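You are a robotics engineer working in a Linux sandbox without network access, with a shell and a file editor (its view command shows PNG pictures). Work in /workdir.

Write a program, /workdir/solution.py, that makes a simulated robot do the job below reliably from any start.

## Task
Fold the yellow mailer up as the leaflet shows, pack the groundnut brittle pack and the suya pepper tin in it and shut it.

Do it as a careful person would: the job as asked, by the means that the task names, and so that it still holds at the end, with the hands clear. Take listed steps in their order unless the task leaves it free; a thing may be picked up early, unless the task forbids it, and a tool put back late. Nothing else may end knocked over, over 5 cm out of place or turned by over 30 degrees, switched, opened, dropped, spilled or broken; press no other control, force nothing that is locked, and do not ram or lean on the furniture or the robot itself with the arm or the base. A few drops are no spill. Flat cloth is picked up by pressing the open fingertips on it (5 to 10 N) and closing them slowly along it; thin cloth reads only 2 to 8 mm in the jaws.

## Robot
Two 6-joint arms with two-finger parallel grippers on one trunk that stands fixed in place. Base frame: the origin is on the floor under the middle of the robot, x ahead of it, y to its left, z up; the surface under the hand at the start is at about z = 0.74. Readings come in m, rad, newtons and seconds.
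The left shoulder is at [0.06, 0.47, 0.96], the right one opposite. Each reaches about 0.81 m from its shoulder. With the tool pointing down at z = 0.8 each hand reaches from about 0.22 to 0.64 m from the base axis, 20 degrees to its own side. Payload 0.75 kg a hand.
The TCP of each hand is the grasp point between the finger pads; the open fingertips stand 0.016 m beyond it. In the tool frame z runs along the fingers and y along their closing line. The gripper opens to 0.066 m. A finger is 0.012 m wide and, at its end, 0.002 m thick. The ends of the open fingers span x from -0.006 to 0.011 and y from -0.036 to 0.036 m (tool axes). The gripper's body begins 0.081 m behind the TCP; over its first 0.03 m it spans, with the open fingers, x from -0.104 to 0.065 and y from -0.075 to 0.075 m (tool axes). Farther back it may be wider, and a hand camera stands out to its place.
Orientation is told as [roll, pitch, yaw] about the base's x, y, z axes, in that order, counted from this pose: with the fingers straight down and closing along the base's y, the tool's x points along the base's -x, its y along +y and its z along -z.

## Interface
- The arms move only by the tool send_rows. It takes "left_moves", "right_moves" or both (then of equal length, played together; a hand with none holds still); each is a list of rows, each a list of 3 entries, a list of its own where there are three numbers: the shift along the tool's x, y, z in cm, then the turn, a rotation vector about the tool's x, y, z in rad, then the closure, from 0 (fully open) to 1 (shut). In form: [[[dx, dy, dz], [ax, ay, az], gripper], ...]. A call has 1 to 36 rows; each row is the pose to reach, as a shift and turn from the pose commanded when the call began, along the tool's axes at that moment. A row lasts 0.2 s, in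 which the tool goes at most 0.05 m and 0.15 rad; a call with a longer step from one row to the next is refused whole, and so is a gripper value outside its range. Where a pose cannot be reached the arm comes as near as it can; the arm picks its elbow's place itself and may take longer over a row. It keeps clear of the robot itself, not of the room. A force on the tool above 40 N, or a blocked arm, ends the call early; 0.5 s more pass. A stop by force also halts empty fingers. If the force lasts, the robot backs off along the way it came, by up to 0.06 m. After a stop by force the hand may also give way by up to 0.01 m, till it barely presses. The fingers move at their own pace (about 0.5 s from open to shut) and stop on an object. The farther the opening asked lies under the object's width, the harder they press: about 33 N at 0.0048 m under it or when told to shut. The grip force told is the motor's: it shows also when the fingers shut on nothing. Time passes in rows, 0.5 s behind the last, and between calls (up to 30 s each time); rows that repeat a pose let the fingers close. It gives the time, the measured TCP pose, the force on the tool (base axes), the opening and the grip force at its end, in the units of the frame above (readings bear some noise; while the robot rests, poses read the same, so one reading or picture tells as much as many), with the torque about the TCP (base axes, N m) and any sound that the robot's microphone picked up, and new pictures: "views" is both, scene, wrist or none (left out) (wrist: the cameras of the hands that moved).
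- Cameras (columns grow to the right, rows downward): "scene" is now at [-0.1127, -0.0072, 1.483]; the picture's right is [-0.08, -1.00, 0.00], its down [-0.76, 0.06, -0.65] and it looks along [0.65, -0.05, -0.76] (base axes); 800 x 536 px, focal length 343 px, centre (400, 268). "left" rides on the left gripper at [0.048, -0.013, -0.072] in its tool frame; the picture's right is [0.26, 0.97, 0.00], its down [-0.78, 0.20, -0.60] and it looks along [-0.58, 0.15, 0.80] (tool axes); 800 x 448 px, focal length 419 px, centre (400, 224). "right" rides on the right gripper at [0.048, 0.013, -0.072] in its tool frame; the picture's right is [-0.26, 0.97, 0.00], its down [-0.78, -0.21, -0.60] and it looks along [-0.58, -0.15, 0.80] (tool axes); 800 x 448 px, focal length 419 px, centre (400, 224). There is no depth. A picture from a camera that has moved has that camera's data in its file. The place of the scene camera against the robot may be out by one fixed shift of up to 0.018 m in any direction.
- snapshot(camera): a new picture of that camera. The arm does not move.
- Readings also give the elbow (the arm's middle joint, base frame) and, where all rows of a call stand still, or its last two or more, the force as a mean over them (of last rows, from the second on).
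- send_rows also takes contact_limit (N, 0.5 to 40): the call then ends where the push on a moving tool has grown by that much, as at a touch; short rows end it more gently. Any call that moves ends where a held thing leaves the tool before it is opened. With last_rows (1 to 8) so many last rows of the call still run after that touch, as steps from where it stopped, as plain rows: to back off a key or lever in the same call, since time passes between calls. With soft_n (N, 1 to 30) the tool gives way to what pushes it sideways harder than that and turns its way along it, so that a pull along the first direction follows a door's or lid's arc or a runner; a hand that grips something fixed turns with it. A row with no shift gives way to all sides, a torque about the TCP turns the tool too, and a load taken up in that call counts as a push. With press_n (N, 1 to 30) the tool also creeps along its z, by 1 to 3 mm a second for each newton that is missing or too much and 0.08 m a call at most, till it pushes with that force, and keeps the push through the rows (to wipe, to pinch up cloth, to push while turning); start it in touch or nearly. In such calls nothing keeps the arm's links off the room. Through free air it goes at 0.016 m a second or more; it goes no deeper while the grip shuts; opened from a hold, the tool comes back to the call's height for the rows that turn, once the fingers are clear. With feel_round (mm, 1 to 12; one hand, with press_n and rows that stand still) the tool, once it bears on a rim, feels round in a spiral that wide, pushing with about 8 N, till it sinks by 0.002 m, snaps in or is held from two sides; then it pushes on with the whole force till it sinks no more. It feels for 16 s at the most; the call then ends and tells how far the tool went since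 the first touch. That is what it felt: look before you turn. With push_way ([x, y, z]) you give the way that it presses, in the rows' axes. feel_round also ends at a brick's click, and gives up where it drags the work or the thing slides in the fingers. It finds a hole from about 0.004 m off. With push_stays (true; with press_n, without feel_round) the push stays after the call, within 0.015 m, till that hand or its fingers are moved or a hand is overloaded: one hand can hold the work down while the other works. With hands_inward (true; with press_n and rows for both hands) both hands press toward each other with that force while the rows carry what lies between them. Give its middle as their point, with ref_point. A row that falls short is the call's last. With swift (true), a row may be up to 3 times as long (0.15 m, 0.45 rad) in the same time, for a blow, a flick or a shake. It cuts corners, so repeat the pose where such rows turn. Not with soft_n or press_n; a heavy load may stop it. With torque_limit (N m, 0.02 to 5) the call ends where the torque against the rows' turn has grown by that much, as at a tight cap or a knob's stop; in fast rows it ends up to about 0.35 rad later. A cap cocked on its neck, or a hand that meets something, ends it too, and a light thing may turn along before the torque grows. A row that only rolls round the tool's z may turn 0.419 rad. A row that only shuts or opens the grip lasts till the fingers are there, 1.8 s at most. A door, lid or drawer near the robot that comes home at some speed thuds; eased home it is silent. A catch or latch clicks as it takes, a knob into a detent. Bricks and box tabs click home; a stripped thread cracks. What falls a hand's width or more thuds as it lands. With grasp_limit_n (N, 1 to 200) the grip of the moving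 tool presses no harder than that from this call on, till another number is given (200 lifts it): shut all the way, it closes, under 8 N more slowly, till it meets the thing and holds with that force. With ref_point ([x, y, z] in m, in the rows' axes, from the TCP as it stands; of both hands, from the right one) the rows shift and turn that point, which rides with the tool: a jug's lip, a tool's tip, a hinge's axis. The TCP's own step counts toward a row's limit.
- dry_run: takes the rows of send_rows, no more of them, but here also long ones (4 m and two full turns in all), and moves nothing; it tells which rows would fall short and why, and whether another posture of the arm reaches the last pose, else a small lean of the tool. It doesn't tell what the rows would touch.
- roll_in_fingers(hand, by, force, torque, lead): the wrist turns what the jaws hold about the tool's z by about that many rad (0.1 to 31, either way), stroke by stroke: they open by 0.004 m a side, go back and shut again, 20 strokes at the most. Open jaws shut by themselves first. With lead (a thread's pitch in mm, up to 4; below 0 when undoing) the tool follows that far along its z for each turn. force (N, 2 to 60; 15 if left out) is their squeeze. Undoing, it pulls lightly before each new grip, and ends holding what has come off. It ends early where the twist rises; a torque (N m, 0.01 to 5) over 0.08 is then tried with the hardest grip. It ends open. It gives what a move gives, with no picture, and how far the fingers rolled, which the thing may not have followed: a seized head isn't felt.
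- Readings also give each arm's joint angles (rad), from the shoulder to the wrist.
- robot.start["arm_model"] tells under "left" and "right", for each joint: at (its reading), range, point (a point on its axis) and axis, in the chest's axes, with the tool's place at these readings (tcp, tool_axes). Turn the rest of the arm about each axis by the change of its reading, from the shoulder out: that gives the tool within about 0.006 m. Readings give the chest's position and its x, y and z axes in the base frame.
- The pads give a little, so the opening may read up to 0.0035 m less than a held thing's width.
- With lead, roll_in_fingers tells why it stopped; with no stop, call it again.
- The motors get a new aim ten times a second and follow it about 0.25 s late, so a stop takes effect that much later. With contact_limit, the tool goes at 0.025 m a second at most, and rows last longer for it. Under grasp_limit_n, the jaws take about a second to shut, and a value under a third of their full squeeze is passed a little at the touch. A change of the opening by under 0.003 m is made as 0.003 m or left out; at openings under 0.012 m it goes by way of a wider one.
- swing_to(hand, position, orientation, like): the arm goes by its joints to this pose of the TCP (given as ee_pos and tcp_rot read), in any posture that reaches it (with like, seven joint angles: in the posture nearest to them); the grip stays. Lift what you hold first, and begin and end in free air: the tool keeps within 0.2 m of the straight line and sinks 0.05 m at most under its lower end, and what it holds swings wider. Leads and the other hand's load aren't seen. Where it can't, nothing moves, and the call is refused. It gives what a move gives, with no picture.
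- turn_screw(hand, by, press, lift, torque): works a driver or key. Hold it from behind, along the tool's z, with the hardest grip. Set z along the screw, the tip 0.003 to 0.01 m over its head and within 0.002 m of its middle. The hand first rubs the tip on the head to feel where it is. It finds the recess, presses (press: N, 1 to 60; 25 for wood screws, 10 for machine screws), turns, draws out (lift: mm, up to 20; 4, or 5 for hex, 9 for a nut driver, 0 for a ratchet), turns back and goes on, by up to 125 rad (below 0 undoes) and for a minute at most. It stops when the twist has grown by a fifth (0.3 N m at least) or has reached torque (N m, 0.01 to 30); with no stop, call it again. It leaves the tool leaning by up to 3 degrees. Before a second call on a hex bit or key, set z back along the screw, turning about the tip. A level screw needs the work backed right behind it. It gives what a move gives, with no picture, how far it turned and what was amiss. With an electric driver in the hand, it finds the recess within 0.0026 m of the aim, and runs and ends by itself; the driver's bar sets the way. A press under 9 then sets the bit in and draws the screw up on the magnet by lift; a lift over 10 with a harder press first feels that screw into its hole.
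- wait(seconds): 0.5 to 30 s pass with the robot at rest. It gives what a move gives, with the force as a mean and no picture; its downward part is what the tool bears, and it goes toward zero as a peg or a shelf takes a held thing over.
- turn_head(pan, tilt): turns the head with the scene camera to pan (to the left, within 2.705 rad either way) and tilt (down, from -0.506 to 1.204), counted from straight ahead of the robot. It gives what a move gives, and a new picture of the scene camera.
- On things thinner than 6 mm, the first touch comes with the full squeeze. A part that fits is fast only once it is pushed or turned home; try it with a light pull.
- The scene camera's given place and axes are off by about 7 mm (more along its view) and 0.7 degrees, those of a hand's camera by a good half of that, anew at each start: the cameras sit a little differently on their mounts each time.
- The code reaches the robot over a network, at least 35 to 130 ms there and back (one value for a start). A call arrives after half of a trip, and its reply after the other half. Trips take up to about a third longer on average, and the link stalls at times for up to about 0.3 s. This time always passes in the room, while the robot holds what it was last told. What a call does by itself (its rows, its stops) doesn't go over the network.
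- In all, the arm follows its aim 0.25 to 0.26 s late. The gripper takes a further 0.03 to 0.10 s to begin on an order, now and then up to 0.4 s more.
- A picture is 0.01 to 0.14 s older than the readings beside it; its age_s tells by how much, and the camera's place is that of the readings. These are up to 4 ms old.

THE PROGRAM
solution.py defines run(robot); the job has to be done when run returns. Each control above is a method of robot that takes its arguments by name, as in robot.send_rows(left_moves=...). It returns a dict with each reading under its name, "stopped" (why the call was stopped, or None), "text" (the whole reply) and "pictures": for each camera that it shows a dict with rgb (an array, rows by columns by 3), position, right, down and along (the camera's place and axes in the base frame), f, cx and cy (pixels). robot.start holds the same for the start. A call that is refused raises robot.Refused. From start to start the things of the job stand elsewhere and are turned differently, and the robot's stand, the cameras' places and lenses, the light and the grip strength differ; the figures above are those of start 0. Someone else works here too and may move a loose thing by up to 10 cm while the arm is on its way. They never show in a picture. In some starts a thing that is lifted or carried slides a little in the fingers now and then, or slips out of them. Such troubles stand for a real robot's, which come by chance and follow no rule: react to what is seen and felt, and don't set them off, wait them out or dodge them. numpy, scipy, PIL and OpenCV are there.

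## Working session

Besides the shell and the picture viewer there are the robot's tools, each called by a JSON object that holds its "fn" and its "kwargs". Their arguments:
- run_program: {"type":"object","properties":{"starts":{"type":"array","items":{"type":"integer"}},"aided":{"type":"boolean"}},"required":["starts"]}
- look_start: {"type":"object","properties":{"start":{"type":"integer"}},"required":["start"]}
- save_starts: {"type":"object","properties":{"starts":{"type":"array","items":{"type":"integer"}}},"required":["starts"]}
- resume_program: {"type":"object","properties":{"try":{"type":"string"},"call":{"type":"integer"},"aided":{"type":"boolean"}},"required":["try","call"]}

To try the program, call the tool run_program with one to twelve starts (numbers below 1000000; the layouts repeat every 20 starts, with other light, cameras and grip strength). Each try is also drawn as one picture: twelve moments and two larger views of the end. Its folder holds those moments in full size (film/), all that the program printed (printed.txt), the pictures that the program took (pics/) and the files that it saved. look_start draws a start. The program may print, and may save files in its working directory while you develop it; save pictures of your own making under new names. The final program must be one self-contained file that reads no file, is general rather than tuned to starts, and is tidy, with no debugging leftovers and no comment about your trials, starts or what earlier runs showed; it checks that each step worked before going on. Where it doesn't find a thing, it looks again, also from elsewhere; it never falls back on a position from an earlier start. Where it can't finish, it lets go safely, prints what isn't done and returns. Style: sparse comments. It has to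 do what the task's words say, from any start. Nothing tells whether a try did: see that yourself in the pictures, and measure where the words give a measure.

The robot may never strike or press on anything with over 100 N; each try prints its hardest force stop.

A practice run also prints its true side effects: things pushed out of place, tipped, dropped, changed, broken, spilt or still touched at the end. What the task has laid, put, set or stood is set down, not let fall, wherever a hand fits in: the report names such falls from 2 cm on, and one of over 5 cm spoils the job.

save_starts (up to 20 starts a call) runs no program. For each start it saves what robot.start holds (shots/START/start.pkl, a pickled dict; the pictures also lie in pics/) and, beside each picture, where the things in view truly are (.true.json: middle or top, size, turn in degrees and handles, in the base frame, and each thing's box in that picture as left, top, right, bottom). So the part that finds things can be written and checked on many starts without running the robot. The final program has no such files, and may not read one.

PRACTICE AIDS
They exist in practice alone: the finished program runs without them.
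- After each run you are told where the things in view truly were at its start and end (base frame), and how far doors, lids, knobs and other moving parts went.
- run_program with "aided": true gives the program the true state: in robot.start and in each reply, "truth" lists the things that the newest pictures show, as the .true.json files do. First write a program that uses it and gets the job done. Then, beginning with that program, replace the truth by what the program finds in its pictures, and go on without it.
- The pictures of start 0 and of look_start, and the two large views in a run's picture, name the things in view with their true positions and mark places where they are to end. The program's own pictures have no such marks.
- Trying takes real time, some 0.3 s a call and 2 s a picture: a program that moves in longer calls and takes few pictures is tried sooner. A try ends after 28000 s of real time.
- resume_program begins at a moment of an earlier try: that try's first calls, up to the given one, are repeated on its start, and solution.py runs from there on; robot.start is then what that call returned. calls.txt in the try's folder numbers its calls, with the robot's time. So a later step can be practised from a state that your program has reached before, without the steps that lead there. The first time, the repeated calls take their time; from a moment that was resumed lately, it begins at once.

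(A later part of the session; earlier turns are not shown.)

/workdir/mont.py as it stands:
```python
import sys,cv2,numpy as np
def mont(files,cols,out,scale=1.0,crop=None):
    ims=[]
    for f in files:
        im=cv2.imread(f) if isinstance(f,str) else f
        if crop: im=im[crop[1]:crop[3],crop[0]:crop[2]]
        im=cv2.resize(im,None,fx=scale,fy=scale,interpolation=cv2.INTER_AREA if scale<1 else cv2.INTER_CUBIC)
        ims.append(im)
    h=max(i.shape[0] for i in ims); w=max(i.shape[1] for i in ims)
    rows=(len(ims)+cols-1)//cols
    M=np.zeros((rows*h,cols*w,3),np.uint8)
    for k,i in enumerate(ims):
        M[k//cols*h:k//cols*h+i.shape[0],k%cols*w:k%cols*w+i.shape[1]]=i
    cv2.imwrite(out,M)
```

```bash
cd /workdir; cat src/b_vision.py src/b2_fit.py src/b3_goods.py; cat ed.py lg
```

```text
# ---------------------------------------------------------------- pictures

class View:
    """A picture and the pose of its camera: R turns base axes into camera axes, t is its place."""

    def __init__(self, picture, pose=None, zoom=1):
        self.rgb = picture["rgb"]
        self.f = picture["f"]
        self.centre = vec(picture["cx"], picture["cy"]) - 0.5
        self.R, self.t = pose or (nearest_rotation([picture["right"], picture["down"], picture["along"]]),
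                                  vec(*picture["position"]) * 1000)
        self.soft = cv2.GaussianBlur(self.rgb.astype(np.float32), (0, 0), 0.7)
        self.zoom = zoom
        red, green, blue = self.soft.transpose(2, 0, 1)
        self.yellow = green - blue
        self.level = np.percentile(self.yellow, 99)
        self.shade = np.log(green + 10)
        self.grey = np.abs(red - blue) + np.abs(self.yellow) < 0.35 * red + 6
        self.card = np.clip((self.yellow - 0.54 * (red - blue)) / (0.1 * np.abs(red - blue) + 2), -1, 1) * ~self.grey
        self.card[green > 1.1 * red + 3] = -1
        self.arms = cv2.morphologyEx(np.uint8(self.grey & (red < self.level)), cv2.MORPH_OPEN, np.ones((3 * zoom, 3 * zoom)))
        self.arms = cv2.dilate(self.arms, np.ones((7, 7)))

    def project(self, points, pose=None):
        R, t = pose or (self.R, self.t)
        c = (points - t) @ R.T
        return c[..., :2] / np.maximum(c[..., 2:], 1) * self.f + self.centre

    def depth(self, points):
        return (points - self.t) @ self.R[2]

    def inside(self, pixels, margin=4):
        high, wide = self.yellow.shape
        return (pixels.min(-1) > margin) & (pixels[..., 0] < wide - 1 - margin) & (pixels[..., 1] < high - 1 - margin)

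    def on_plane(self, pixels, z):
        rays = np.c_[(np.atleast_2d(pixels) - self.centre) / self.f, np.ones(len(np.atleast_2d(pixels)))] @ self.R
        return self.t + rays * ((z - self.t[2]) / rays[:, 2:])

    def across(self, points, along, outward):
        """Pixels of edge points, and the unit directions that cross the edges outward there."""
        pixels = self.project(points)
        tangent = self.project(points + along) - pixels
        normal = tangent[:, ::-1] * [1, -1] / (np.linalg.norm(tangent, axis=1, keepdims=True) + 1e-9)
        return pixels, normal * np.sign(((self.project(points + outward) - pixels) * normal).sum(1, keepdims=True))


def find_drops(image, pixels, normals, reach, cap=np.inf, blind=None):
    """Along each normal, the offset in pixels and the height of the best drop in the image."""
    s = np.arange(-reach - 1, reach + 1.1, 0.5)
    where = (pixels[:, None] + normals[:, None] * s[:, None])[..., ::-1].transpose(2, 0, 1)
    profile = map_coordinates(image, where, order=1, mode="nearest")
    drop, s = profile[:, :-4] - profile[:, 4:], s[2:-2]
    if blind is not None:
        drop *= 1 - map_coordinates(blind, where, order=0, mode="nearest")[:, 2:-2]
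    k = np.clip(np.argmax(np.minimum(drop, cap) * (1 - 0.3 * np.abs(s) / reach), 1), 1, len(s) - 2)
    a, b, c = (drop[np.arange(len(k)), k + i] for i in (-1, 0, 1))
    return s[k] + 0.5 * np.clip(0.5 * (a - c) / np.minimum(a - 2 * b + c, -1e-6), -1, 1), b


def shifted(pose, d):
    return pose[0] @ rotm(-d[3:]), pose[1] + d[:3]


def difference(pose, origin):
    return np.r_[pose[1] - origin[1], rotv(pose[0].T @ origin[0])]


def pull_camera(view, points, targets, normals, usable, scale, origin, stiffness):
    """Moves the camera so that the points fall on their target edges. Gives the misses and the information matrix."""
    steps = np.diag([.01] * 3 + [1e-5] * 3)
    for _ in range(3):
        pixels = view.project(points)
        miss = ((targets - pixels) * normals).sum(1)
        J = np.array([((view.project(points, shifted((view.R, view.t), d)) - pixels) * normals).sum(1) / d.sum()
                      for d in steps]).T
        weight = usable / (1 + (miss / scale) ** 2) ** 2
        info = J.T @ (J * weight[:, None])
        d = np.linalg.solve(info + np.diag(stiffness),
                            J.T @ (weight * miss) - stiffness * difference((view.R, view.t), origin))
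        view.R, view.t = shifted((view.R, view.t), d)
    return ((targets - view.project(points)) * normals).sum(1), info


FINGER_EDGES = np.array([[[-1.56, 0.03, 16], [-18.98, 4.73, -34]],
                         [[-2.1, 0.01, 16], [6.5, 0.08, 16]],
                         [[8.24, 2.25, 16], [16.56, 18.94, -24]]])


def find_mount(pictures, mount, width):
    """The hand camera's pose on its gripper, from the outline of the open fingers."""
    view = View(dict(pictures[0], rgb=np.max([p["rgb"] for p in pictures], 0)), mount)
    red = view.soft[..., 0]
    points, along, outward = [], [], []
    for side in (1, -1):
        for a, b in (FINGER_EDGES + [0, width / 2, 0]) * [1, side, 1]:
            for f in np.linspace(.08, .9, 12):
                points.append(a + f * (b - a))
                along.append(unit(b - a))
                outward.append(unit(points[-1] - [2, side * (width / 2 + 2), -5]))
    points, along, outward = np.array(points), np.array(along), np.array(outward)
    for reach in (45, 30, 20, 12, 8, 5, 4, 4):
        pixels, normals = view.across(points, along, outward)
        offset, drop = find_drops(-np.log(red + 25) if reach > 4 else -red / 60, pixels, normals, reach)
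        usable = (drop > 0.2) & view.inside(pixels, 6)
        pull_camera(view, points, pixels + normals * offset[:, None], normals, usable, max(1, reach / 3), mount,
                    max(reach ** 2 / 8, 1) / vec(4, 4, 4, .007, .007, .007) ** 2)
    LOG('mount', view.t, usable.mean())  #DBG
    return view.R, view.t


# ---------------------------------------------------------------- the flat blank

# The right half, seen from above: x to the right from the middle of the base, y toward the lid.
OUTLINE = np.array([
    (0, -112.5), (8.1, -114.8), (10.5, -123.4), (95, -123.6), (95, -121.6), (123.5, -119.8), (148.8, -106), (149, -65.8),
    (144.2, -61.8), (144, -60.4), (163.3, -60.5), (163.2, -56.5), (232.5, -53.5), (232.7, -41), (235.8, -39), (235.8, -22),
    (232.5, -20), (232.5, 20), (235.8, 22), (235.8, 39), (232.5, 41), (232.4, 53.6), (163.3, 56.8), (163.3, 60.8),
    (144, 60.8), (143.9, 62.1), (148.7, 66.1), (148.8, 106.2), (123.8, 120.1), (94.9, 122), (92.7, 127.3), (98.5, 128.9),
    (110.8, 135.8), (122.8, 147.4), (133.4, 161.1), (142, 175), (142.1, 212.1), (87.3, 231.5), (87.1, 238.4), (82, 238.4),
    (81.9, 280), (77.5, 287.7), (72.5, 293.2), (62.8, 296.8), (0, 296.8)])
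BLANK = np.r_[OUTLINE, OUTLINE[-2:0:-1] * [-1, 1]]
BASE = np.array([(98, 59, 0), (98, -59, 0), (-98, -59, 0), (-98, 59, 0)])
SLOT = np.array([(88.6, 18.8), (88.6, 43.4), (93, 43.4), (93, 18.8)])
SLOTS = [(SLOT * [sx, sy])[::sx * sy] for sx in (1, -1) for sy in (1, -1)]


# Each panel: its parent, a point of its crease, the way it lies from there when flat, and its corners.
PANELS = {
    "base": (None, (0, 0), (0, 0), [(-98.2, -59), (98.2, -59), (98.2, 59), (-98.2, 59)]),
    "front wall": ("base", (0, -59), (0, -1), [(95, -59), (-95, -59), *BLANK[-3:], *OUTLINE[:4]]),
    "back wall": ("base", (0, 59), (0, 1), [(-95, 59), (95, 59), (95, 123.9), (-95, 123.9)]),
    "lid": ("back wall", (0, 123.9), (0, 1), [(-86.9, 123.9), (86.9, 123.9), (86.9, 238.4), (-86.9, 238.4)]),
    "tuck flap": ("lid", (0, 238.4), (0, 1), BLANK[39:50])}
for _side, _s in (("right", 1), ("left", -1)):
    for _name, _parent, _x, _corners in (
            ("front ear", "front wall", 95, [(95, -62), *OUTLINE[4:9]]),
            ("back ear", "back wall", 95, [(95, 62), *OUTLINE[25:30]]),
            ("lid wing", "lid", 86.9, [(86.9, 126.6), *OUTLINE[30:38]]),
            ("outer wall", "base", 98.2, [(98.2, 60.6), (98.2, -60.6), (163.3, -60.6), (163.3, 60.6)]),
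            ("wall top", _side + " outer wall", 163.3, [(163.3, 56.7), (163.3, -56.7), (170.1, -56.4), (170.1, 56.4)]),
            ("inner wall", _side + " wall top", 170.1, [(170.1, 56.4), (170.1, -56.4), *OUTLINE[12:22]])):
        PANELS[f"{_side} {_name}"] = _parent, (_s * _x, 0), (_s, 0), (np.array(_corners) * [_s, 1])[::_s]


def fold(angles):
    """For each panel, the rotation and the shift that take it from the flat blank to where these angles put it."""
    frames = {"base": (np.eye(3), np.zeros(3))}
    for name, (parent, point, out, _) in PANELS.items():
        if parent:
            R, t = frames[parent]
            Q, point = turn(np.cross(vec(*out, 0), Z), angles.get(name, 0)), vec(*point, CARD / 2)
            frames[name] = R @ Q, t + R @ (point - Q @ point)
    return frames


def edge_samples(polygon, spacing=3.0):
    points, along = [], []
    for a, b in zip(polygon, np.roll(polygon, -1, 0)):
        length = np.linalg.norm(b - a)
        count = int((length - 3) / spacing)
        for f in (np.arange(count) + 0.5) / max(count, 1):
            points.append(a + unit(b - a) * (1.5 + f * (length - 3)))
            along.append(unit(b - a))
    return np.array(points).reshape(-1, 2), np.array(along).reshape(-1, 2)


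class Place:
    """Where the mailer's base lies on the table."""

    def __init__(self, x, y, yaw):
        self.values = vec(x, y, yaw)
        self.origin, self.R = vec(x, y, TABLE), turn(Z, yaw)

    def at(self, *p):
        return self.origin + self.R @ vec(*p)

    def points(self, local):
        return self.origin + np.asarray(local, float) @ self.R.T

    def local(self, p):
        return (p - self.origin) @ self.R


def search_blank(view):
    """The rough place of the flat blank, by sliding its outline over the picture as seen from above."""
    cell = 4.0
    xs, ys = np.arange(-100, 1000, cell), np.arange(-640, 640, cell)
    grid = np.stack([*np.meshgrid(xs, ys), np.full((len(ys), len(xs)), TABLE + CARD)], -1)
    pixels = view.project(grid).astype(np.float32)
    soft = cv2.remap(view.soft, pixels[..., 0], pixels[..., 1], cv2.INTER_LINEAR)
    yellow = soft[..., 1] - soft[..., 2]
    middle = (np.abs(grid[..., 0] - 400) < 250) & (np.abs(grid[..., 1]) < 300)
    level = np.percentile(yellow[middle], 92)
    colourless = soft.max(2) - soft.min(2) < 0.2 * level
    evidence = np.where(yellow > 0.6 * level, 1, np.where(colourless, 0, -1)).astype(np.float32)
    best = (0, None)
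    for yaw in range(-180, 180, 3):
        shape = np.zeros((171, 171), np.float32)
        cv2.fillPoly(shape, [np.int32(BLANK @ turn(Z, yaw)[:2, :2].T / cell * 16 + 85 * 16)], 1, shift=4)
        _, score, _, (i, j) = cv2.minMaxLoc(cv2.filter2D(evidence, -1, shape, borderType=cv2.BORDER_CONSTANT))
        if score / shape.sum() > best[0]:
            best = score / shape.sum(), Place(xs[i], ys[j], yaw)
    return best


def fit_blank(view, place, reaches):
    """Corrects the view's camera pose by the blank's edges. Gives the information matrix, and how many edge points fit."""
    samples = [edge_samples(polygon) for polygon in [BLANK] + SLOTS]
    flat, along = (np.vstack([s[k] for s in samples]) for k in (0, 1))
    outer = np.arange(len(flat)) < len(samples[0][0])
    points = place.points(np.c_[flat, np.full(len(flat), CARD)])
    along = np.c_[along, np.zeros(len(flat))] @ place.R.T
    level = np.percentile(view.yellow, 98)
    dark = (view.soft.max(2) < 0.42 * level + 10).astype(np.uint8)
    dark = cv2.dilate(cv2.morphologyEx(dark, cv2.MORPH_OPEN, np.ones((9, 9))), np.ones((9, 9)))
    origin = view.R, view.t
    for reach in reaches:
        coarse = reach > 8
        pixels, normals = view.across(points, along, np.cross(along, Z))
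        offset, drop = find_drops(view.yellow, pixels, normals, reach, 0.3 * level if coarse else np.inf, dark)
        usable = (view.depth(points) > 30) & view.inside(pixels) & (drop > 0.15 * level) & (outer | (not coarse))
        miss, info = pull_camera(view, points, pixels + normals * offset[:, None], normals, usable, max(0.6, reach / 4),
                                 origin, (reach ** 2 / 4 if coarse else 0.1) / vec(10, 10, 10, .05, .05, .05) ** 2)
    return info, (usable & (np.abs(miss) < 1)).sum()


def whitener(info, floor):
    return np.linalg.cholesky(np.linalg.inv(np.linalg.inv(info / 2 + 1e-6 * np.eye(6)) + np.diag(floor ** 2))).T


def calibrate(shots, mounts, place):
    """Finds joint offsets, camera mounts and the blank's place from hand pictures (arm, joints, view, place, info)."""
    arms = list(mounts)
    floor = vec(1, 1, 1, .0025, .0025, .0025)
    weights = [whitener(shot[4], floor) for shot in shots]
    spread = np.tile(np.r_[.008, .008, .012, .03, .03, .04, .7, .7, .7, .006, .006, .006], len(arms))

    def apply(x):
        for arm, part in zip(arms, (x[3:] * spread).reshape(-1, 12)):
            arm.offset, arm.mount = part[:6], shifted(mounts[arm], part[6:])
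        return Place(*(place.values + x[:3]))

    def misses(x):
        now = apply(x)
        out = []
        for (arm, joints, view, then, _), weight in zip(shots, weights):
            R, t = arm.camera(joints)
            back = then.R @ now.R.T
            out.append(weight @ difference((R @ back.T, then.origin + back @ (t - now.origin)), (view.R, view.t)))
        return np.array(out)

    x, trust = np.zeros(3 + len(spread)), np.ones(len(shots))
    for _ in range(3):
        x = least_squares(lambda v: np.r_[(misses(v) * trust[:, None]).ravel(), v[:3] / [12, 12, 2], v[3:]], x,
                          max_nfev=5).x
        size = np.linalg.norm(misses(x), axis=1)
        trust = 1 / (1 + (size / 6) ** 2)
    LOG('cal', size, x[3:])  #DBG
    return apply(x)


def calibrate_arms(taken, guess):
    """Calibrates the arms by their (joints, picture) pairs of the flat blank. Gives the blank's exact place."""
    mounts, place = {}, guess
    for arm, pairs in taken.items():
        arm.mount = mounts[arm] = find_mount([picture for _, picture in pairs], arm.mount, arm.width)
    for reaches in ((60, 45, 35, 25, 18, 12, 8, 5, 4, 3), (18, 12, 8, 5, 4, 3)):
        shots = []
        for arm, pairs in taken.items():
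            for joints, picture in pairs:
                view = View(picture, arm.camera(joints))
                info, count = fit_blank(view, place, reaches)
                if count > 60:
                    shots.append((arm, joints, view, place, info))
        if any(sum(shot[0] is arm for shot in shots) < 2 for arm in taken):
            raise Failed("the hand cameras do not make out the blank")
        place = calibrate(shots, mounts, guess)
    for arm in taken:
        arm.q = arm.q + arm.offset
    return place


# ---------------------------------------------------------------- the mailer as it is being folded

NAMES = list(PANELS)
FLAT = np.full((880, 1000), -1, np.int8)
for _k, _name in enumerate(NAMES):
    cv2.fillPoly(FLAT, [np.int32((np.array(PANELS[_name][3]) + [250, 130]) * 32 - 8)], _k, shift=4)
RIMS = [edge_samples(np.array(PANELS[name][3], float), 4.0) for name in NAMES]


def family(name):
    """A panel and all that hang on it."""
    return [name] + [n for child in NAMES if PANELS[child][0] == name for n in family(child)]


def placed(place, angles):
    return {name: (place.R @ R, place.origin + place.R @ t) for name, (R, t) in fold(angles).items()}


def cast(view, frames, pixels, behind=None):
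    """For each pixel, the number of the panel that it shows (-1: none, -2: a cut edge) and its distance."""
    rays = np.c_[(pixels - view.centre) / view.f, np.ones(len(pixels))] @ view.R
    shown, depth = (a.copy() for a in behind) if behind else (np.full(len(pixels), -1), np.full(len(pixels), np.inf))
    for name, (R, t) in frames.items():
        k, eye, way = NAMES.index(name), R.T @ (view.t - t), R.T @ rays.T
        near = CARD * (eye[2] > CARD / 2)
        for z, label in ((near, k), (CARD - near, -2)):
            s = (z - eye[2]) / (way[2] + 1e-9)
            hit = FLAT[np.clip((eye[1] + 130 + s * way[1]) * 2, 0, 879).astype(int),
                       np.clip((eye[0] + 250 + s * way[0]) * 2, 0, 999).astype(int)] == k
            hit &= (s > 0) & (s < depth)
            shown[hit], depth[hit] = label, s[hit]
    return shown, depth


def mismatch(view, pixels, shown):
    """How badly these pixels agree with the panels that they should show."""
    card, shade = (image[pixels[:, 1], pixels[:, 0]] for image in (view.card, view.shade))
    yellow, other = np.maximum(card, 0), np.maximum(-card, 0)
    mean = np.bincount(shown + 2, yellow * shade) / (np.bincount(shown + 2, yellow) + 1e-6)
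    uneven = np.minimum(np.abs(shade - mean[shown + 2]) / 0.4, 1)
    return np.where(shown == -1, yellow, 0.6 * yellow * uneven + other * np.where(shown == -2, 0.3, 1)).sum()


def pixels_round(view, points, count):
    """About so many evenly spread pixels that cover these points."""
    corners = view.project(points[view.depth(points) > 20]).reshape(-1, 2)
    size = np.array(view.card.shape[::-1])
    low, high = np.clip(corners.min(0, initial=1e4) - 4, 0, size), np.clip(corners.max(0, initial=-1e4) + 4, 0, size)
    step = max(1.0, np.sqrt(np.prod(np.maximum(high - low, 0)) / count))
    return np.stack(np.meshgrid(*(np.arange(a, b, step).astype(int) for a, b in zip(low, high))), -1).reshape(-1, 2)


def corners_of(frames, names):
    return np.vstack([np.c_[PANELS[n][3], np.zeros(len(PANELS[n][3]))] @ frames[n][0].T + frames[n][1] for n in names])


def search_angle(views, place, angles, name, low, high):
    """The angle of one crease, between these bounds, that agrees best with the pictures."""
    tried = np.linspace(low, high, 2 + int((high - low) / 3))
    moving = family(name)
    frames = [placed(place, {**angles, name: a}) for a in tried]
    costs = np.zeros(len(tried))
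    for view in views:
        pixels = pixels_round(view, np.vstack([corners_of(f, moving) for f in frames]), 9000)
        if len(pixels):
            behind = cast(view, {n: f for n, f in frames[0].items() if n not in moving}, pixels)
            costs += [mismatch(view, pixels, cast(view, {n: f[n] for n in moving}, pixels, behind)[0]) for f in frames]
    return tried[np.argmin(costs + 0.02 * np.abs(tried - angles[name]))]


def search_place(view, place, angles, reach):
    """The place, within this reach, at which the mailer's outline covers the yellow best."""
    pixels = pixels_round(view, corners_of(placed(place, angles), NAMES), np.inf)
    low, high = pixels.min(0) - 30, pixels.max(0) + 30
    pixels = np.stack(np.meshgrid(*(np.arange(a, b) for a, b in zip(low, high))), -1)
    card = cv2.copyMakeBorder(view.card, *[200] * 4, cv2.BORDER_CONSTANT)
    best = (-np.inf, place)
    for yaw in np.arange(-3, 4) * reach / 12:
        frames = placed(Place(*(place.values + [0, 0, yaw])), angles)
        shape = (cast(view, frames, pixels.reshape(-1, 2))[0] != -1).reshape(pixels.shape[:2]).astype(np.float32)
        r = int(reach / 2.4)
        area = card[low[1] + 200 - r:high[1] + 200 + r, low[0] + 200 - r:high[0] + 200 + r]
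        _, score, _, at = cv2.minMaxLoc(cv2.matchTemplate(area, shape, cv2.TM_CCORR))
        if score > best[0]:
            middle = view.on_plane(view.project(place.origin) + at - r, TABLE)[0]
            best = score, Place(*middle[:2], place.values[2] + yaw)
    return best[1]


def edge_equations(view, place, angles, reach):
    """For the panels' edges in sight: how each moves with the place and the angles, and how far off it is seen."""
    frames = placed(place, angles)
    points, along, outward, owner = [], [], [], []
    for k, (R, t) in enumerate(frames[name] for name in NAMES):
        flat, way = RIMS[k]
        points.append(np.c_[flat, np.full(len(flat), CARD * ((view.t - t) @ R[:, 2] > CARD / 2))] @ R.T + t)
        along.append(way @ R[:, :2].T)
        outward.append(np.cross(along[-1], R[:, 2]))
        owner.append(np.full(len(flat), k))
    points, along, outward, owner = map(np.concatenate, (points, along, outward, owner))
    pixels, normals = view.across(points, along, outward)
    own, beyond = (cast(view, frames, pixels + s * normals)[0] for s in (-1.2, 0.5))
    facing = np.array([frames[name][0][:, 2] for name in NAMES])
    flush = (beyond >= 0) & (np.abs((facing[beyond] * facing[owner]).sum(1)) > 0.9)
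    seen = (own == owner) & ~flush & view.inside(pixels) & (view.depth(points) > 30)
    points, along, owner, pixels, normals, beyond = (a[seen] for a in (points, along, owner, pixels, normals, beyond))
    (offset, drop), (offset2, rise) = (find_drops(s * view.yellow, pixels, normals, reach, 0.3 * view.level, view.arms) for s in (1, -1))
    rising = (beyond >= 0) & (rise > drop)
    offset, drop = np.where(rising, offset2, offset), np.where(rising, rise, drop)
    weight = np.clip(drop / view.level / 0.25 - 0.3, 0, 1) * np.where(beyond == -1, 1, 0.3)
    weight *= np.linalg.norm(view.project(points + 4 * along) - pixels, axis=1).clip(0, 2) / 2
    motions = [X + 0 * points, Y + 0 * points, np.cross(np.radians(Z), points - place.origin)]
    for name in NAMES[1:]:
        (R, t), (_, point, out, _) = frames[name], PANELS[name]
        moved = np.isin(owner, [NAMES.index(n) for n in family(name)])[:, None]
        motions.append(moved * np.cross(R @ np.radians(np.cross(vec(*out, 0), Z)), points - t - R @ vec(*point, CARD / 2)))
    return np.array([((view.project(points + m) - pixels) * normals).sum(1) for m in motions]).T, offset, weight


def fit_mailer(views, place, angles, spread):
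    """Refines the place and the angles. Gives them, and the share of the edges that then fit in the first view."""
    x = first = np.r_[place.values, [angles[name] for name in NAMES[1:]]]
    stiffness = 1 / np.r_[10, 10, 3, [spread.get(name, 2) for name in NAMES[1:]]] ** 2
    for reach in (4, 3, 2, 2):
        found = []
        for view in views:
            J, offset, weight = edge_equations(view, place, angles, reach * view.zoom)
            found.append((J / view.zoom, offset / view.zoom, weight))
        J, offset, weight = map(np.concatenate, zip(*found))
        d = np.zeros(len(x))
        for _ in range(3):
            w = 0.5 * weight / (1 + ((offset - J @ d) / (reach / 3)) ** 2) ** 2
            d = np.linalg.solve(J.T @ (J * w[:, None]) + np.diag(stiffness), J.T @ (w * offset) + stiffness * (first - x))
        x = x + d
        place, angles = Place(*x[:3]), dict(zip(NAMES[1:], x[3:]))
    J, offset, weight = found[0]
    return place, angles, (weight * (np.abs(offset - J @ d) < 0.8)).sum() / (weight.sum() + 5)


# ---------------------------------------------------------------- the goods and the leaflet

THICK = 19.0


class Good:
    """One of the two things to be packed. Its place's x runs along its length."""

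    def __init__(self, name, outline, squeeze, bay):
        self.name, self.squeeze, self.bay = name, squeeze, bay
        self.round, self.width = len(outline) > 4, np.ptp(np.array(outline)[:, 1])
        self.corners = np.array([(x, y, z) for x, y in outline for z in (0, THICK)])
        self.place = self.arm = self.grasp = None

    def colour(self, view):
        red, green, blue = view.soft.transpose(2, 0, 1)
        if self.round:
            return (red - green > 0.52 * red + 5) & (red - blue > 0.5 * red)
        return (green > 1.15 * red + 4) & (green > 1.1 * blue + 2)

    def find(self, view):
        """The rough place of the biggest patch of this thing's colour over the table, if there is one."""
        mask = cv2.morphologyEx(np.uint8(self.colour(view)), cv2.MORPH_CLOSE, np.ones((5, 5)))
        _, _, stats, middles = cv2.connectedComponentsWithStats(mask)
        spots = view.on_plane(middles[1:], TABLE + THICK)
        areas = stats[1:, cv2.CC_STAT_AREA] * (view.depth(spots) / view.f) ** 2
        likely = (areas > 300) & (areas < 7000) & (np.abs(spots[:, 0] - 500) < 340) & (np.abs(spots[:, 1]) < 560)
        if likely.any():
            return Place(*spots[np.argmax(areas * likely), :2], 0)

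    def fit(self, view, place, turned=90):
        """Moves the outline onto the thing in the picture. Gives its place and how much of it shows the thing's colour."""
        own = self.colour(view)
        evidence = np.where(own, 1, np.where(view.grey, 0.3 * (1 - view.arms), np.where(view.card > 0, -0.3 * self.round, -1)))

        def inside(x, image):
            hull = cv2.convexHull(np.float32(view.project(Place(*x).points(self.corners))))[:, 0]
            low = np.clip(hull.min(0).astype(int) - 2, 0, None)
            part = image[low[1]:max(0, int(hull[:, 1].max()) + 3), low[0]:max(0, int(hull[:, 0].max()) + 3)]
            if not part.size:
                return 0.0, 1.0
            mask = cv2.fillConvexPoly(np.zeros(part.shape, np.uint8), np.int32((hull - low) * 16), 255, cv2.LINE_AA, 4) / 255
            return (mask * part).sum(), cv2.contourArea(hull)

        x = place.values
        turns = [0] if self.round else np.arange(-turned, turned + 1, 15)
        x = max((x + [0, 0, a] for a in turns), key=lambda v: inside(v, evidence)[0])
        for step in (8, 8, 4, 4, 2, 2, 1, 1, 0.5):
            for way in np.eye(3)[:3 - self.round]:
                x = max((x + k * step * way for k in (0, -1, 1)), key=lambda v: inside(v, evidence)[0])
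        return Place(*x), np.divide(*inside(x, own))


def leaflet_distances(view):
    """A function that tells how far points on the table are from the white of the leaflet."""
    cell, low = 4.0, vec(100, -700)
    xs, ys = np.arange(200) * cell + low[0], np.arange(350) * cell + low[1]
    pixels = view.project(np.stack([*np.meshgrid(xs, ys), np.full((len(ys), len(xs)), TABLE)], -1)).astype(np.float32)
    soft = cv2.remap(view.soft, pixels[..., 0], pixels[..., 1], cv2.INTER_LINEAR)
    white = (soft[..., 2] > 0.62 * soft[..., 0]) & (soft[..., 1] > 0.9 * view.level) & (xs > 300) & (np.abs(ys[:, None]) < 520)
    count, labels, stats, _ = cv2.connectedComponentsWithStats(cv2.morphologyEx(np.uint8(white), cv2.MORPH_CLOSE, np.ones((3, 3))))
    free = np.ones(white.shape, np.uint8)
    for k in range(1, count):
        if stats[k, cv2.CC_STAT_AREA] * cell ** 2 > 6000:
            cv2.fillConvexPoly(free, cv2.convexHull(np.int32(np.argwhere(labels == k)[:, ::-1])), 0)
    distances = cell * (cv2.distanceTransform(free, cv2.DIST_L2, 5) - cv2.distanceTransform(1 - free, cv2.DIST_L2, 5))
    return lambda points: map_coordinates(distances, ((points[:, :2] - low) / cell).T[::-1], order=1, mode="nearest")
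def sub(p,*pairs):
    p='/workdir/src/'+p+'.py'; s=open(p).read()
    for a,b in zip(pairs[::2],pairs[1::2]):
        assert s.count(a)>=1,(p,a)
        s=s.replace(a,b)
    open(p,'w').write(s)
def method(p,name,text):
    import re
    p='/workdir/src/'+p+'.py'; s=open(p).read()
    m=re.search(r'^( *)def %s\(.*?(?=^\1(def |@)|^\S|\Z)'%name,s,re.S|re.M); assert m,name
    old=m.group(0); tail=old[len(old.rstrip('\n')):]
    open(p,'w').write(s[:m.start()]+(text.strip('\n')+tail if text else '')+s[m.end():])
#!/bin/bash
R=$(ls -d /workdir/runs/* | tail -1); [ -n "$1" ] && R=$(ls -d /workdir/runs/$1* | tail -1)
grep -v '^left [0-9]\|^right [0-9]' $R/log.txt | cut -c1-${2:-230}; grep -i -A12 traceback $R/printed.txt
```

```bash
cd /workdir; ls runs | tail -12; ./lg 060 230 | tail -32; cat x1.py
```

```text
052_start0
052_start12
052_start4
052_start6
053_start0
054_start0
055_start0
056_start0
057_start0
058_start0
059_start0
060_start0
189 experiment:6 |R p(94 -4 16) e(1 1 -0) F(-6 4 -6) w8   # M(363 9 744)y-88 t1 F=87 B=86 lid=-15 tuck=-2 lfe=91 rfe=90 lbe=90 rbe=89 ro=90 rt=71 ri=110 rw=-1 
    tab pinch w8.3 g33 90.0 70.6 109.5 X 91.90 z 3.26
190 experiment:7 |R p(94 -4 17) e(1 1 1) F(-3 2 -5) w9   # ri=109 
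    tab light w9.0 g8 89.9 71.0 109.1 X 91.89 z 3.22
191 experiment:8 |R p(95 -3 12) e(1 2 0) F(2 0 11) w9  heard: click, click # B=87 lbe=89 rt=81 ri=99 
    tab stroke w9.0 g6 89.7 81.1 99.2 X 91.83 z 2.09
192 experiment:9 |R p(95 -4 8) e(1 1 -1) F(-1 1 11) w9   # M(363 8 744)y-88 t1 F=88 
    tab stroke w9.4 g5 90.0 81.1 99.2 X 91.82 z 2.05
193 experiment:10 |R p(96 -4 5) e(2 1 -4) F(1 -1 10) w19   # M(362 9 744)y-88 t1 ri=98 
    tab open w19.1 g0 89.6 81.2 98.1 X 90.72 z 2.10
194 experiment:11 |R p(89 -31 103) e(-1 -1 3) F(-1 1 -4) w39   # M(381 0 744)y-78 t1 lbe=79 
    tab up w39.2 g0 89.6 81.2 98.1 X 90.72 z 2.10
195 press_ridge:3 |R p(94 -1 76) e(2 2 -0) F(-2 1 2) w21   # M(383 -1 744)y-77 t1 lbe=78 
196 press_ridge:4 |R p(95 -4 62) e(3 -1 -5) F(-1 0 20) w20   # B=85 
    tab ridge w20.5 g0 89.6 81.2 98.0 X 90.60 z 2.10
2
197 experiment:13 |L p(-91 30 38) e(2 2 3) F(1 2 -3) w27   # M(382 -3 749)y-77 t7 B=86 rt=82 
198 experiment:14 |L p(-94 -24 135) e(-1 1 4) F(7 3 -2) w27   # lid=-14 
199 experiment:15 |R p(92 2 124) e(-0 5 -1) F(-1 -1 -4) w21   # M(380 -5 741)y-80 t0 
    tab free w21.2 g0 89.6 81.7 97.6 X 90.71 z 2.04
200 rest:3   # tuck=-1 
  look1 r0 q0.90 (384 -4 -79) d(1.3 1.2 0.2) B=87/86 lid=-15/-14
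== checkpoint 6 call 200 t 546.3 clicks 2
def experiment(s):
    arm,other=s.right,s.left
    at,way,hand=s.frame(arm)
    def t(tag): LOG.side(arm,tag)
    def go(*a,**k):
        with suppress(Stopped): s.go(arm,*a,**k)
    go(To(at(93,-5,16),grip=1.0),step=30,rest=5); t('pinch')
    go(To(),rest=3,grasp_limit_n=5); t('light')
    go(To(at(94,-5,12),load=-6*Z),step=4,rest=2); t('stroke')
    go(To(at(94,-5,9),load=-10*Z),step=4,rest=2); t('stroke')
    go(To(grip=0.7),step=4,rest=2,grasp_limit_n=200); t('open')
    go(To(grip=0.4,load=0*Z),To(at(90,-30,100))); t('up')
    s.press_ridge(arm); t('ridge'); LOG(s.clicks)
    s.go(other, To(load=0 * Z), To(grip=0.6), step=12, rest=2)
    s.go(other, To(other.aim[0] - 110 * other.aim[1][:, 2]), step=30)
    s.go(arm, To(load=0 * Z), To(arm.aim[0] + 58 * Z)); t('free')
    s.rest(views='scene')
    s.look({"back wall": (0, 100), "lid": (-30, 6)})
    LOG.mark(s,6)
```

```bash
cd /workdir; ls runs/060_start0 runs/060_start0/film runs/060_start0/pics | head -60; tail -15 runs/060_start0/calls.txt | cut -c1-200; cat sh.py; for r in 057 058 059; do echo == $r; ./lg $r 200 | tail -14; done
```

```text
runs/060_start0:
calls.txt
film
film.png
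log.txt
look_200.pkl
pics
printed.txt
solution.py
state_6.pkl

runs/060_start0/film:
00_516s.png
01_516s.png
02_516s.png
03_546s.png
04_546s.png
05_546s.png
06_546s.png
07_546s.png
08_546s.png
09_546s.png
10_546s.png
11_546s.png

runs/060_start0/pics:
247_scene.json
247_scene.png
186 516.4 s wait
187 516.5 s snapshot
188 521.3 s send_rows
189 523.2 s send_rows
190 524.6 s send_rows
191 526.6 s send_rows
192 528.2 s send_rows
193 529.6 s send_rows
194 531.5 s send_rows
195 534.7 s send_rows
196 537.3 s send_rows
197 538.9 s send_rows
198 540.4 s send_rows
199 542.0 s send_rows
200 546.3 s send_rows
import sys,glob,os
from mont import *
# sh.py run|last cols scale kind[:i,j,k | :a-b]   (indices into the list of that kind's pictures)
R=sys.argv[1]
R=sorted(glob.glob('runs/*'))[-1] if R=='last' else sorted(glob.glob('runs/'+R+'*'))[-1]
cols=int(sys.argv[2]); sc=float(sys.argv[3])
if os.path.exists('m1.png'): os.remove('m1.png')
N={'r':'right','l':'left','s':'scene','a':'*'}; fs=[]
for i in sys.argv[4:]:
    al=[f for f in sorted(glob.glob(f'{R}/pics/*_{N[i[0]]}.png')) if '/000_' not in f]
    fs+=al if len(i)==1 else sum([eval('al[%s]'%k) if ':' in k else [al[int(k)]] for k in i[1:].split(',')],[])
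ims=[]
for f in fs:
    im=cv2.imread(f)
    if 'scene' in f: im=cv2.resize(im[150:374,200:600],None,fx=2,fy=2,interpolation=cv2.INTER_CUBIC)
    cv2.putText(im,os.path.basename(f)[:5],(5,30),0,1,(255,255,255),2); ims.append(im)
mont(ims,cols,'m1.png',sc)
== 057
220 withdraw:8 |L p(-95 93 154) e(-0 1 4) F(1 0 -5) w26   
221 withdraw:10 |L p(-345 -24 184) e(0 -1 -6) F(4 6 -0) w26   
222 withdraw:8 |R p(29 23 7) e(-9 -1 2) F(-5 0 2) w27   # M(434 -4 759)y-77 t17 B=40 
223 withdraw:8 |R p(53 4 150) e(-1 -0 0) F(-0 1 -5) w27   
224 withdraw:10 |R p(315 -32 184) e(-0 1 -6) F(-3 5 -0) w27   
  look1 r35 q0.65 (409 1 -86) d(-4.8 -27.1 -9.0) B=85/40 lid=-4/-14 ro=82/51 rt=0/48 ri=0/56
FAILED raise the back wall and roll one side in it did not work in 3 tries
226 withdraw:8 |R p(324 -103 189) e(-0 0 -1) F(-1 3 -2) w27   
227 withdraw:8 |R p(324 -103 189) e(-0 0 -1) F(-1 2 -2) w27   
228 withdraw:10 |R p(324 -105 187) e(-0 -1 -3) F(-2 4 2) w27   
229 withdraw:8 |L p(-335 -54 188) e(-1 -1 -2) F(2 3 -1) w26   
230 withdraw:8 |L p(-335 -54 188) e(-1 -1 -2) F(2 2 -1) w26   
231 withdraw:10 |L p(-335 -54 188) e(-1 -0 -2) F(-0 3 2) w26   
232 rest:3   
== 058
      B 45.2 F 86.6 89.5 84.2
204 ridge:1 |R p(90 0 84) e(-2 3 8) F(-0 -1 11) w21   # M(360 10 741)y-87 t0 rbe=86 ro=53 rt=49 ri=56 
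205 ridge:2 |R p(81 -1 81) e(-11 2 14) F(-7 3 30) w20   # rbe=96 ro=60 rt=42 ri=64 
    tab ridge free w20.2 g0 59.9 41.6 63.5 X 67.77 z 79.32
      B 45.2 F 86.6 89.5 96.1
206 ridge:3 |R p(94 -1 91) e(2 2 1) F(0 1 -5) w21   # M(360 10 742)y-87 t0 rbe=87 ro=52 rt=44 ri=62 
    tab off w21.2 g0 51.8 44.4 61.6 X 78.56 z 81.86
      B 45.2 F 86.6 89.5 86.9
207 rest:3   # lid=-13 
208 experiment:21 |L p(2 -10 110) e(2 0 0) F(-4 -2 2) w66   
209 experiment:22 |L p(24 -11 55) e(-1 -1 0) F(-9 -3 1) w66   # M(360 10 741)y-87 t0 F=84 ro=51 rt=45 
    tab view w65.9 g0 51.4 44.7 61.5 X 79.01 z 81.79
      B 44.8 F 83.7 89.5 86.9
210 experiment:23 |L p(1 -11 131) e(1 -1 1) F(11 5 -1) w66   # M(360 10 742)y-87 t0 
== 059
189 experiment:6 |R p(93 -2 15) e(0 3 1) F(-5 3 -5) w8   # M(364 10 743)y-88 t1 F=87 B=86 lid=-15 tuck=-2 lfe=91 rfe=90 lbe=90 rbe=89 ro=90 rt=70 ri=110 rw=-1 
    tab pinch w7.9 g33 90.0 70.3 109.8 X 91.91 z 3.29
190 experiment:7 |R p(94 -3 15) e(-0 2 1) F(-6 4 -5) w20   # M(364 10 744)y-88 t2 B=85 ri=109 
    tab open w20.2 g0 89.9 69.5 109.3 X 90.50 z 3.41
191 experiment:9 |R p(94 -3 15) e(0 2 1) F(-5 3 1) w9   # M(363 9 744)y-88 t2 ri=110 
    tab light 2 w8.6 g12 90.0 70.2 109.8 X 91.80 z 3.30
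192 experiment:10 |R p(94 -1 14) e(-0 4 5) F(4 -2 10) w9   # B=87 lbe=89 rt=73 ri=107 
    tab stroke w8.6 g12 90.0 72.8 107.4 X 91.93 z 3.01
193 experiment:11 |R p(95 -3 8) e(1 2 -1) F(3 -2 2) w20   # B=85 lbe=90 rt=77 ri=102 
    tab open w19.8 g0 89.7 77.0 102.3 X 90.81 z 2.57
194 experiment:12 |R p(97 -4 13) e(3 1 -1) F(-6 4 -4) w20   # M(363 8 744)y-88 t2 
```

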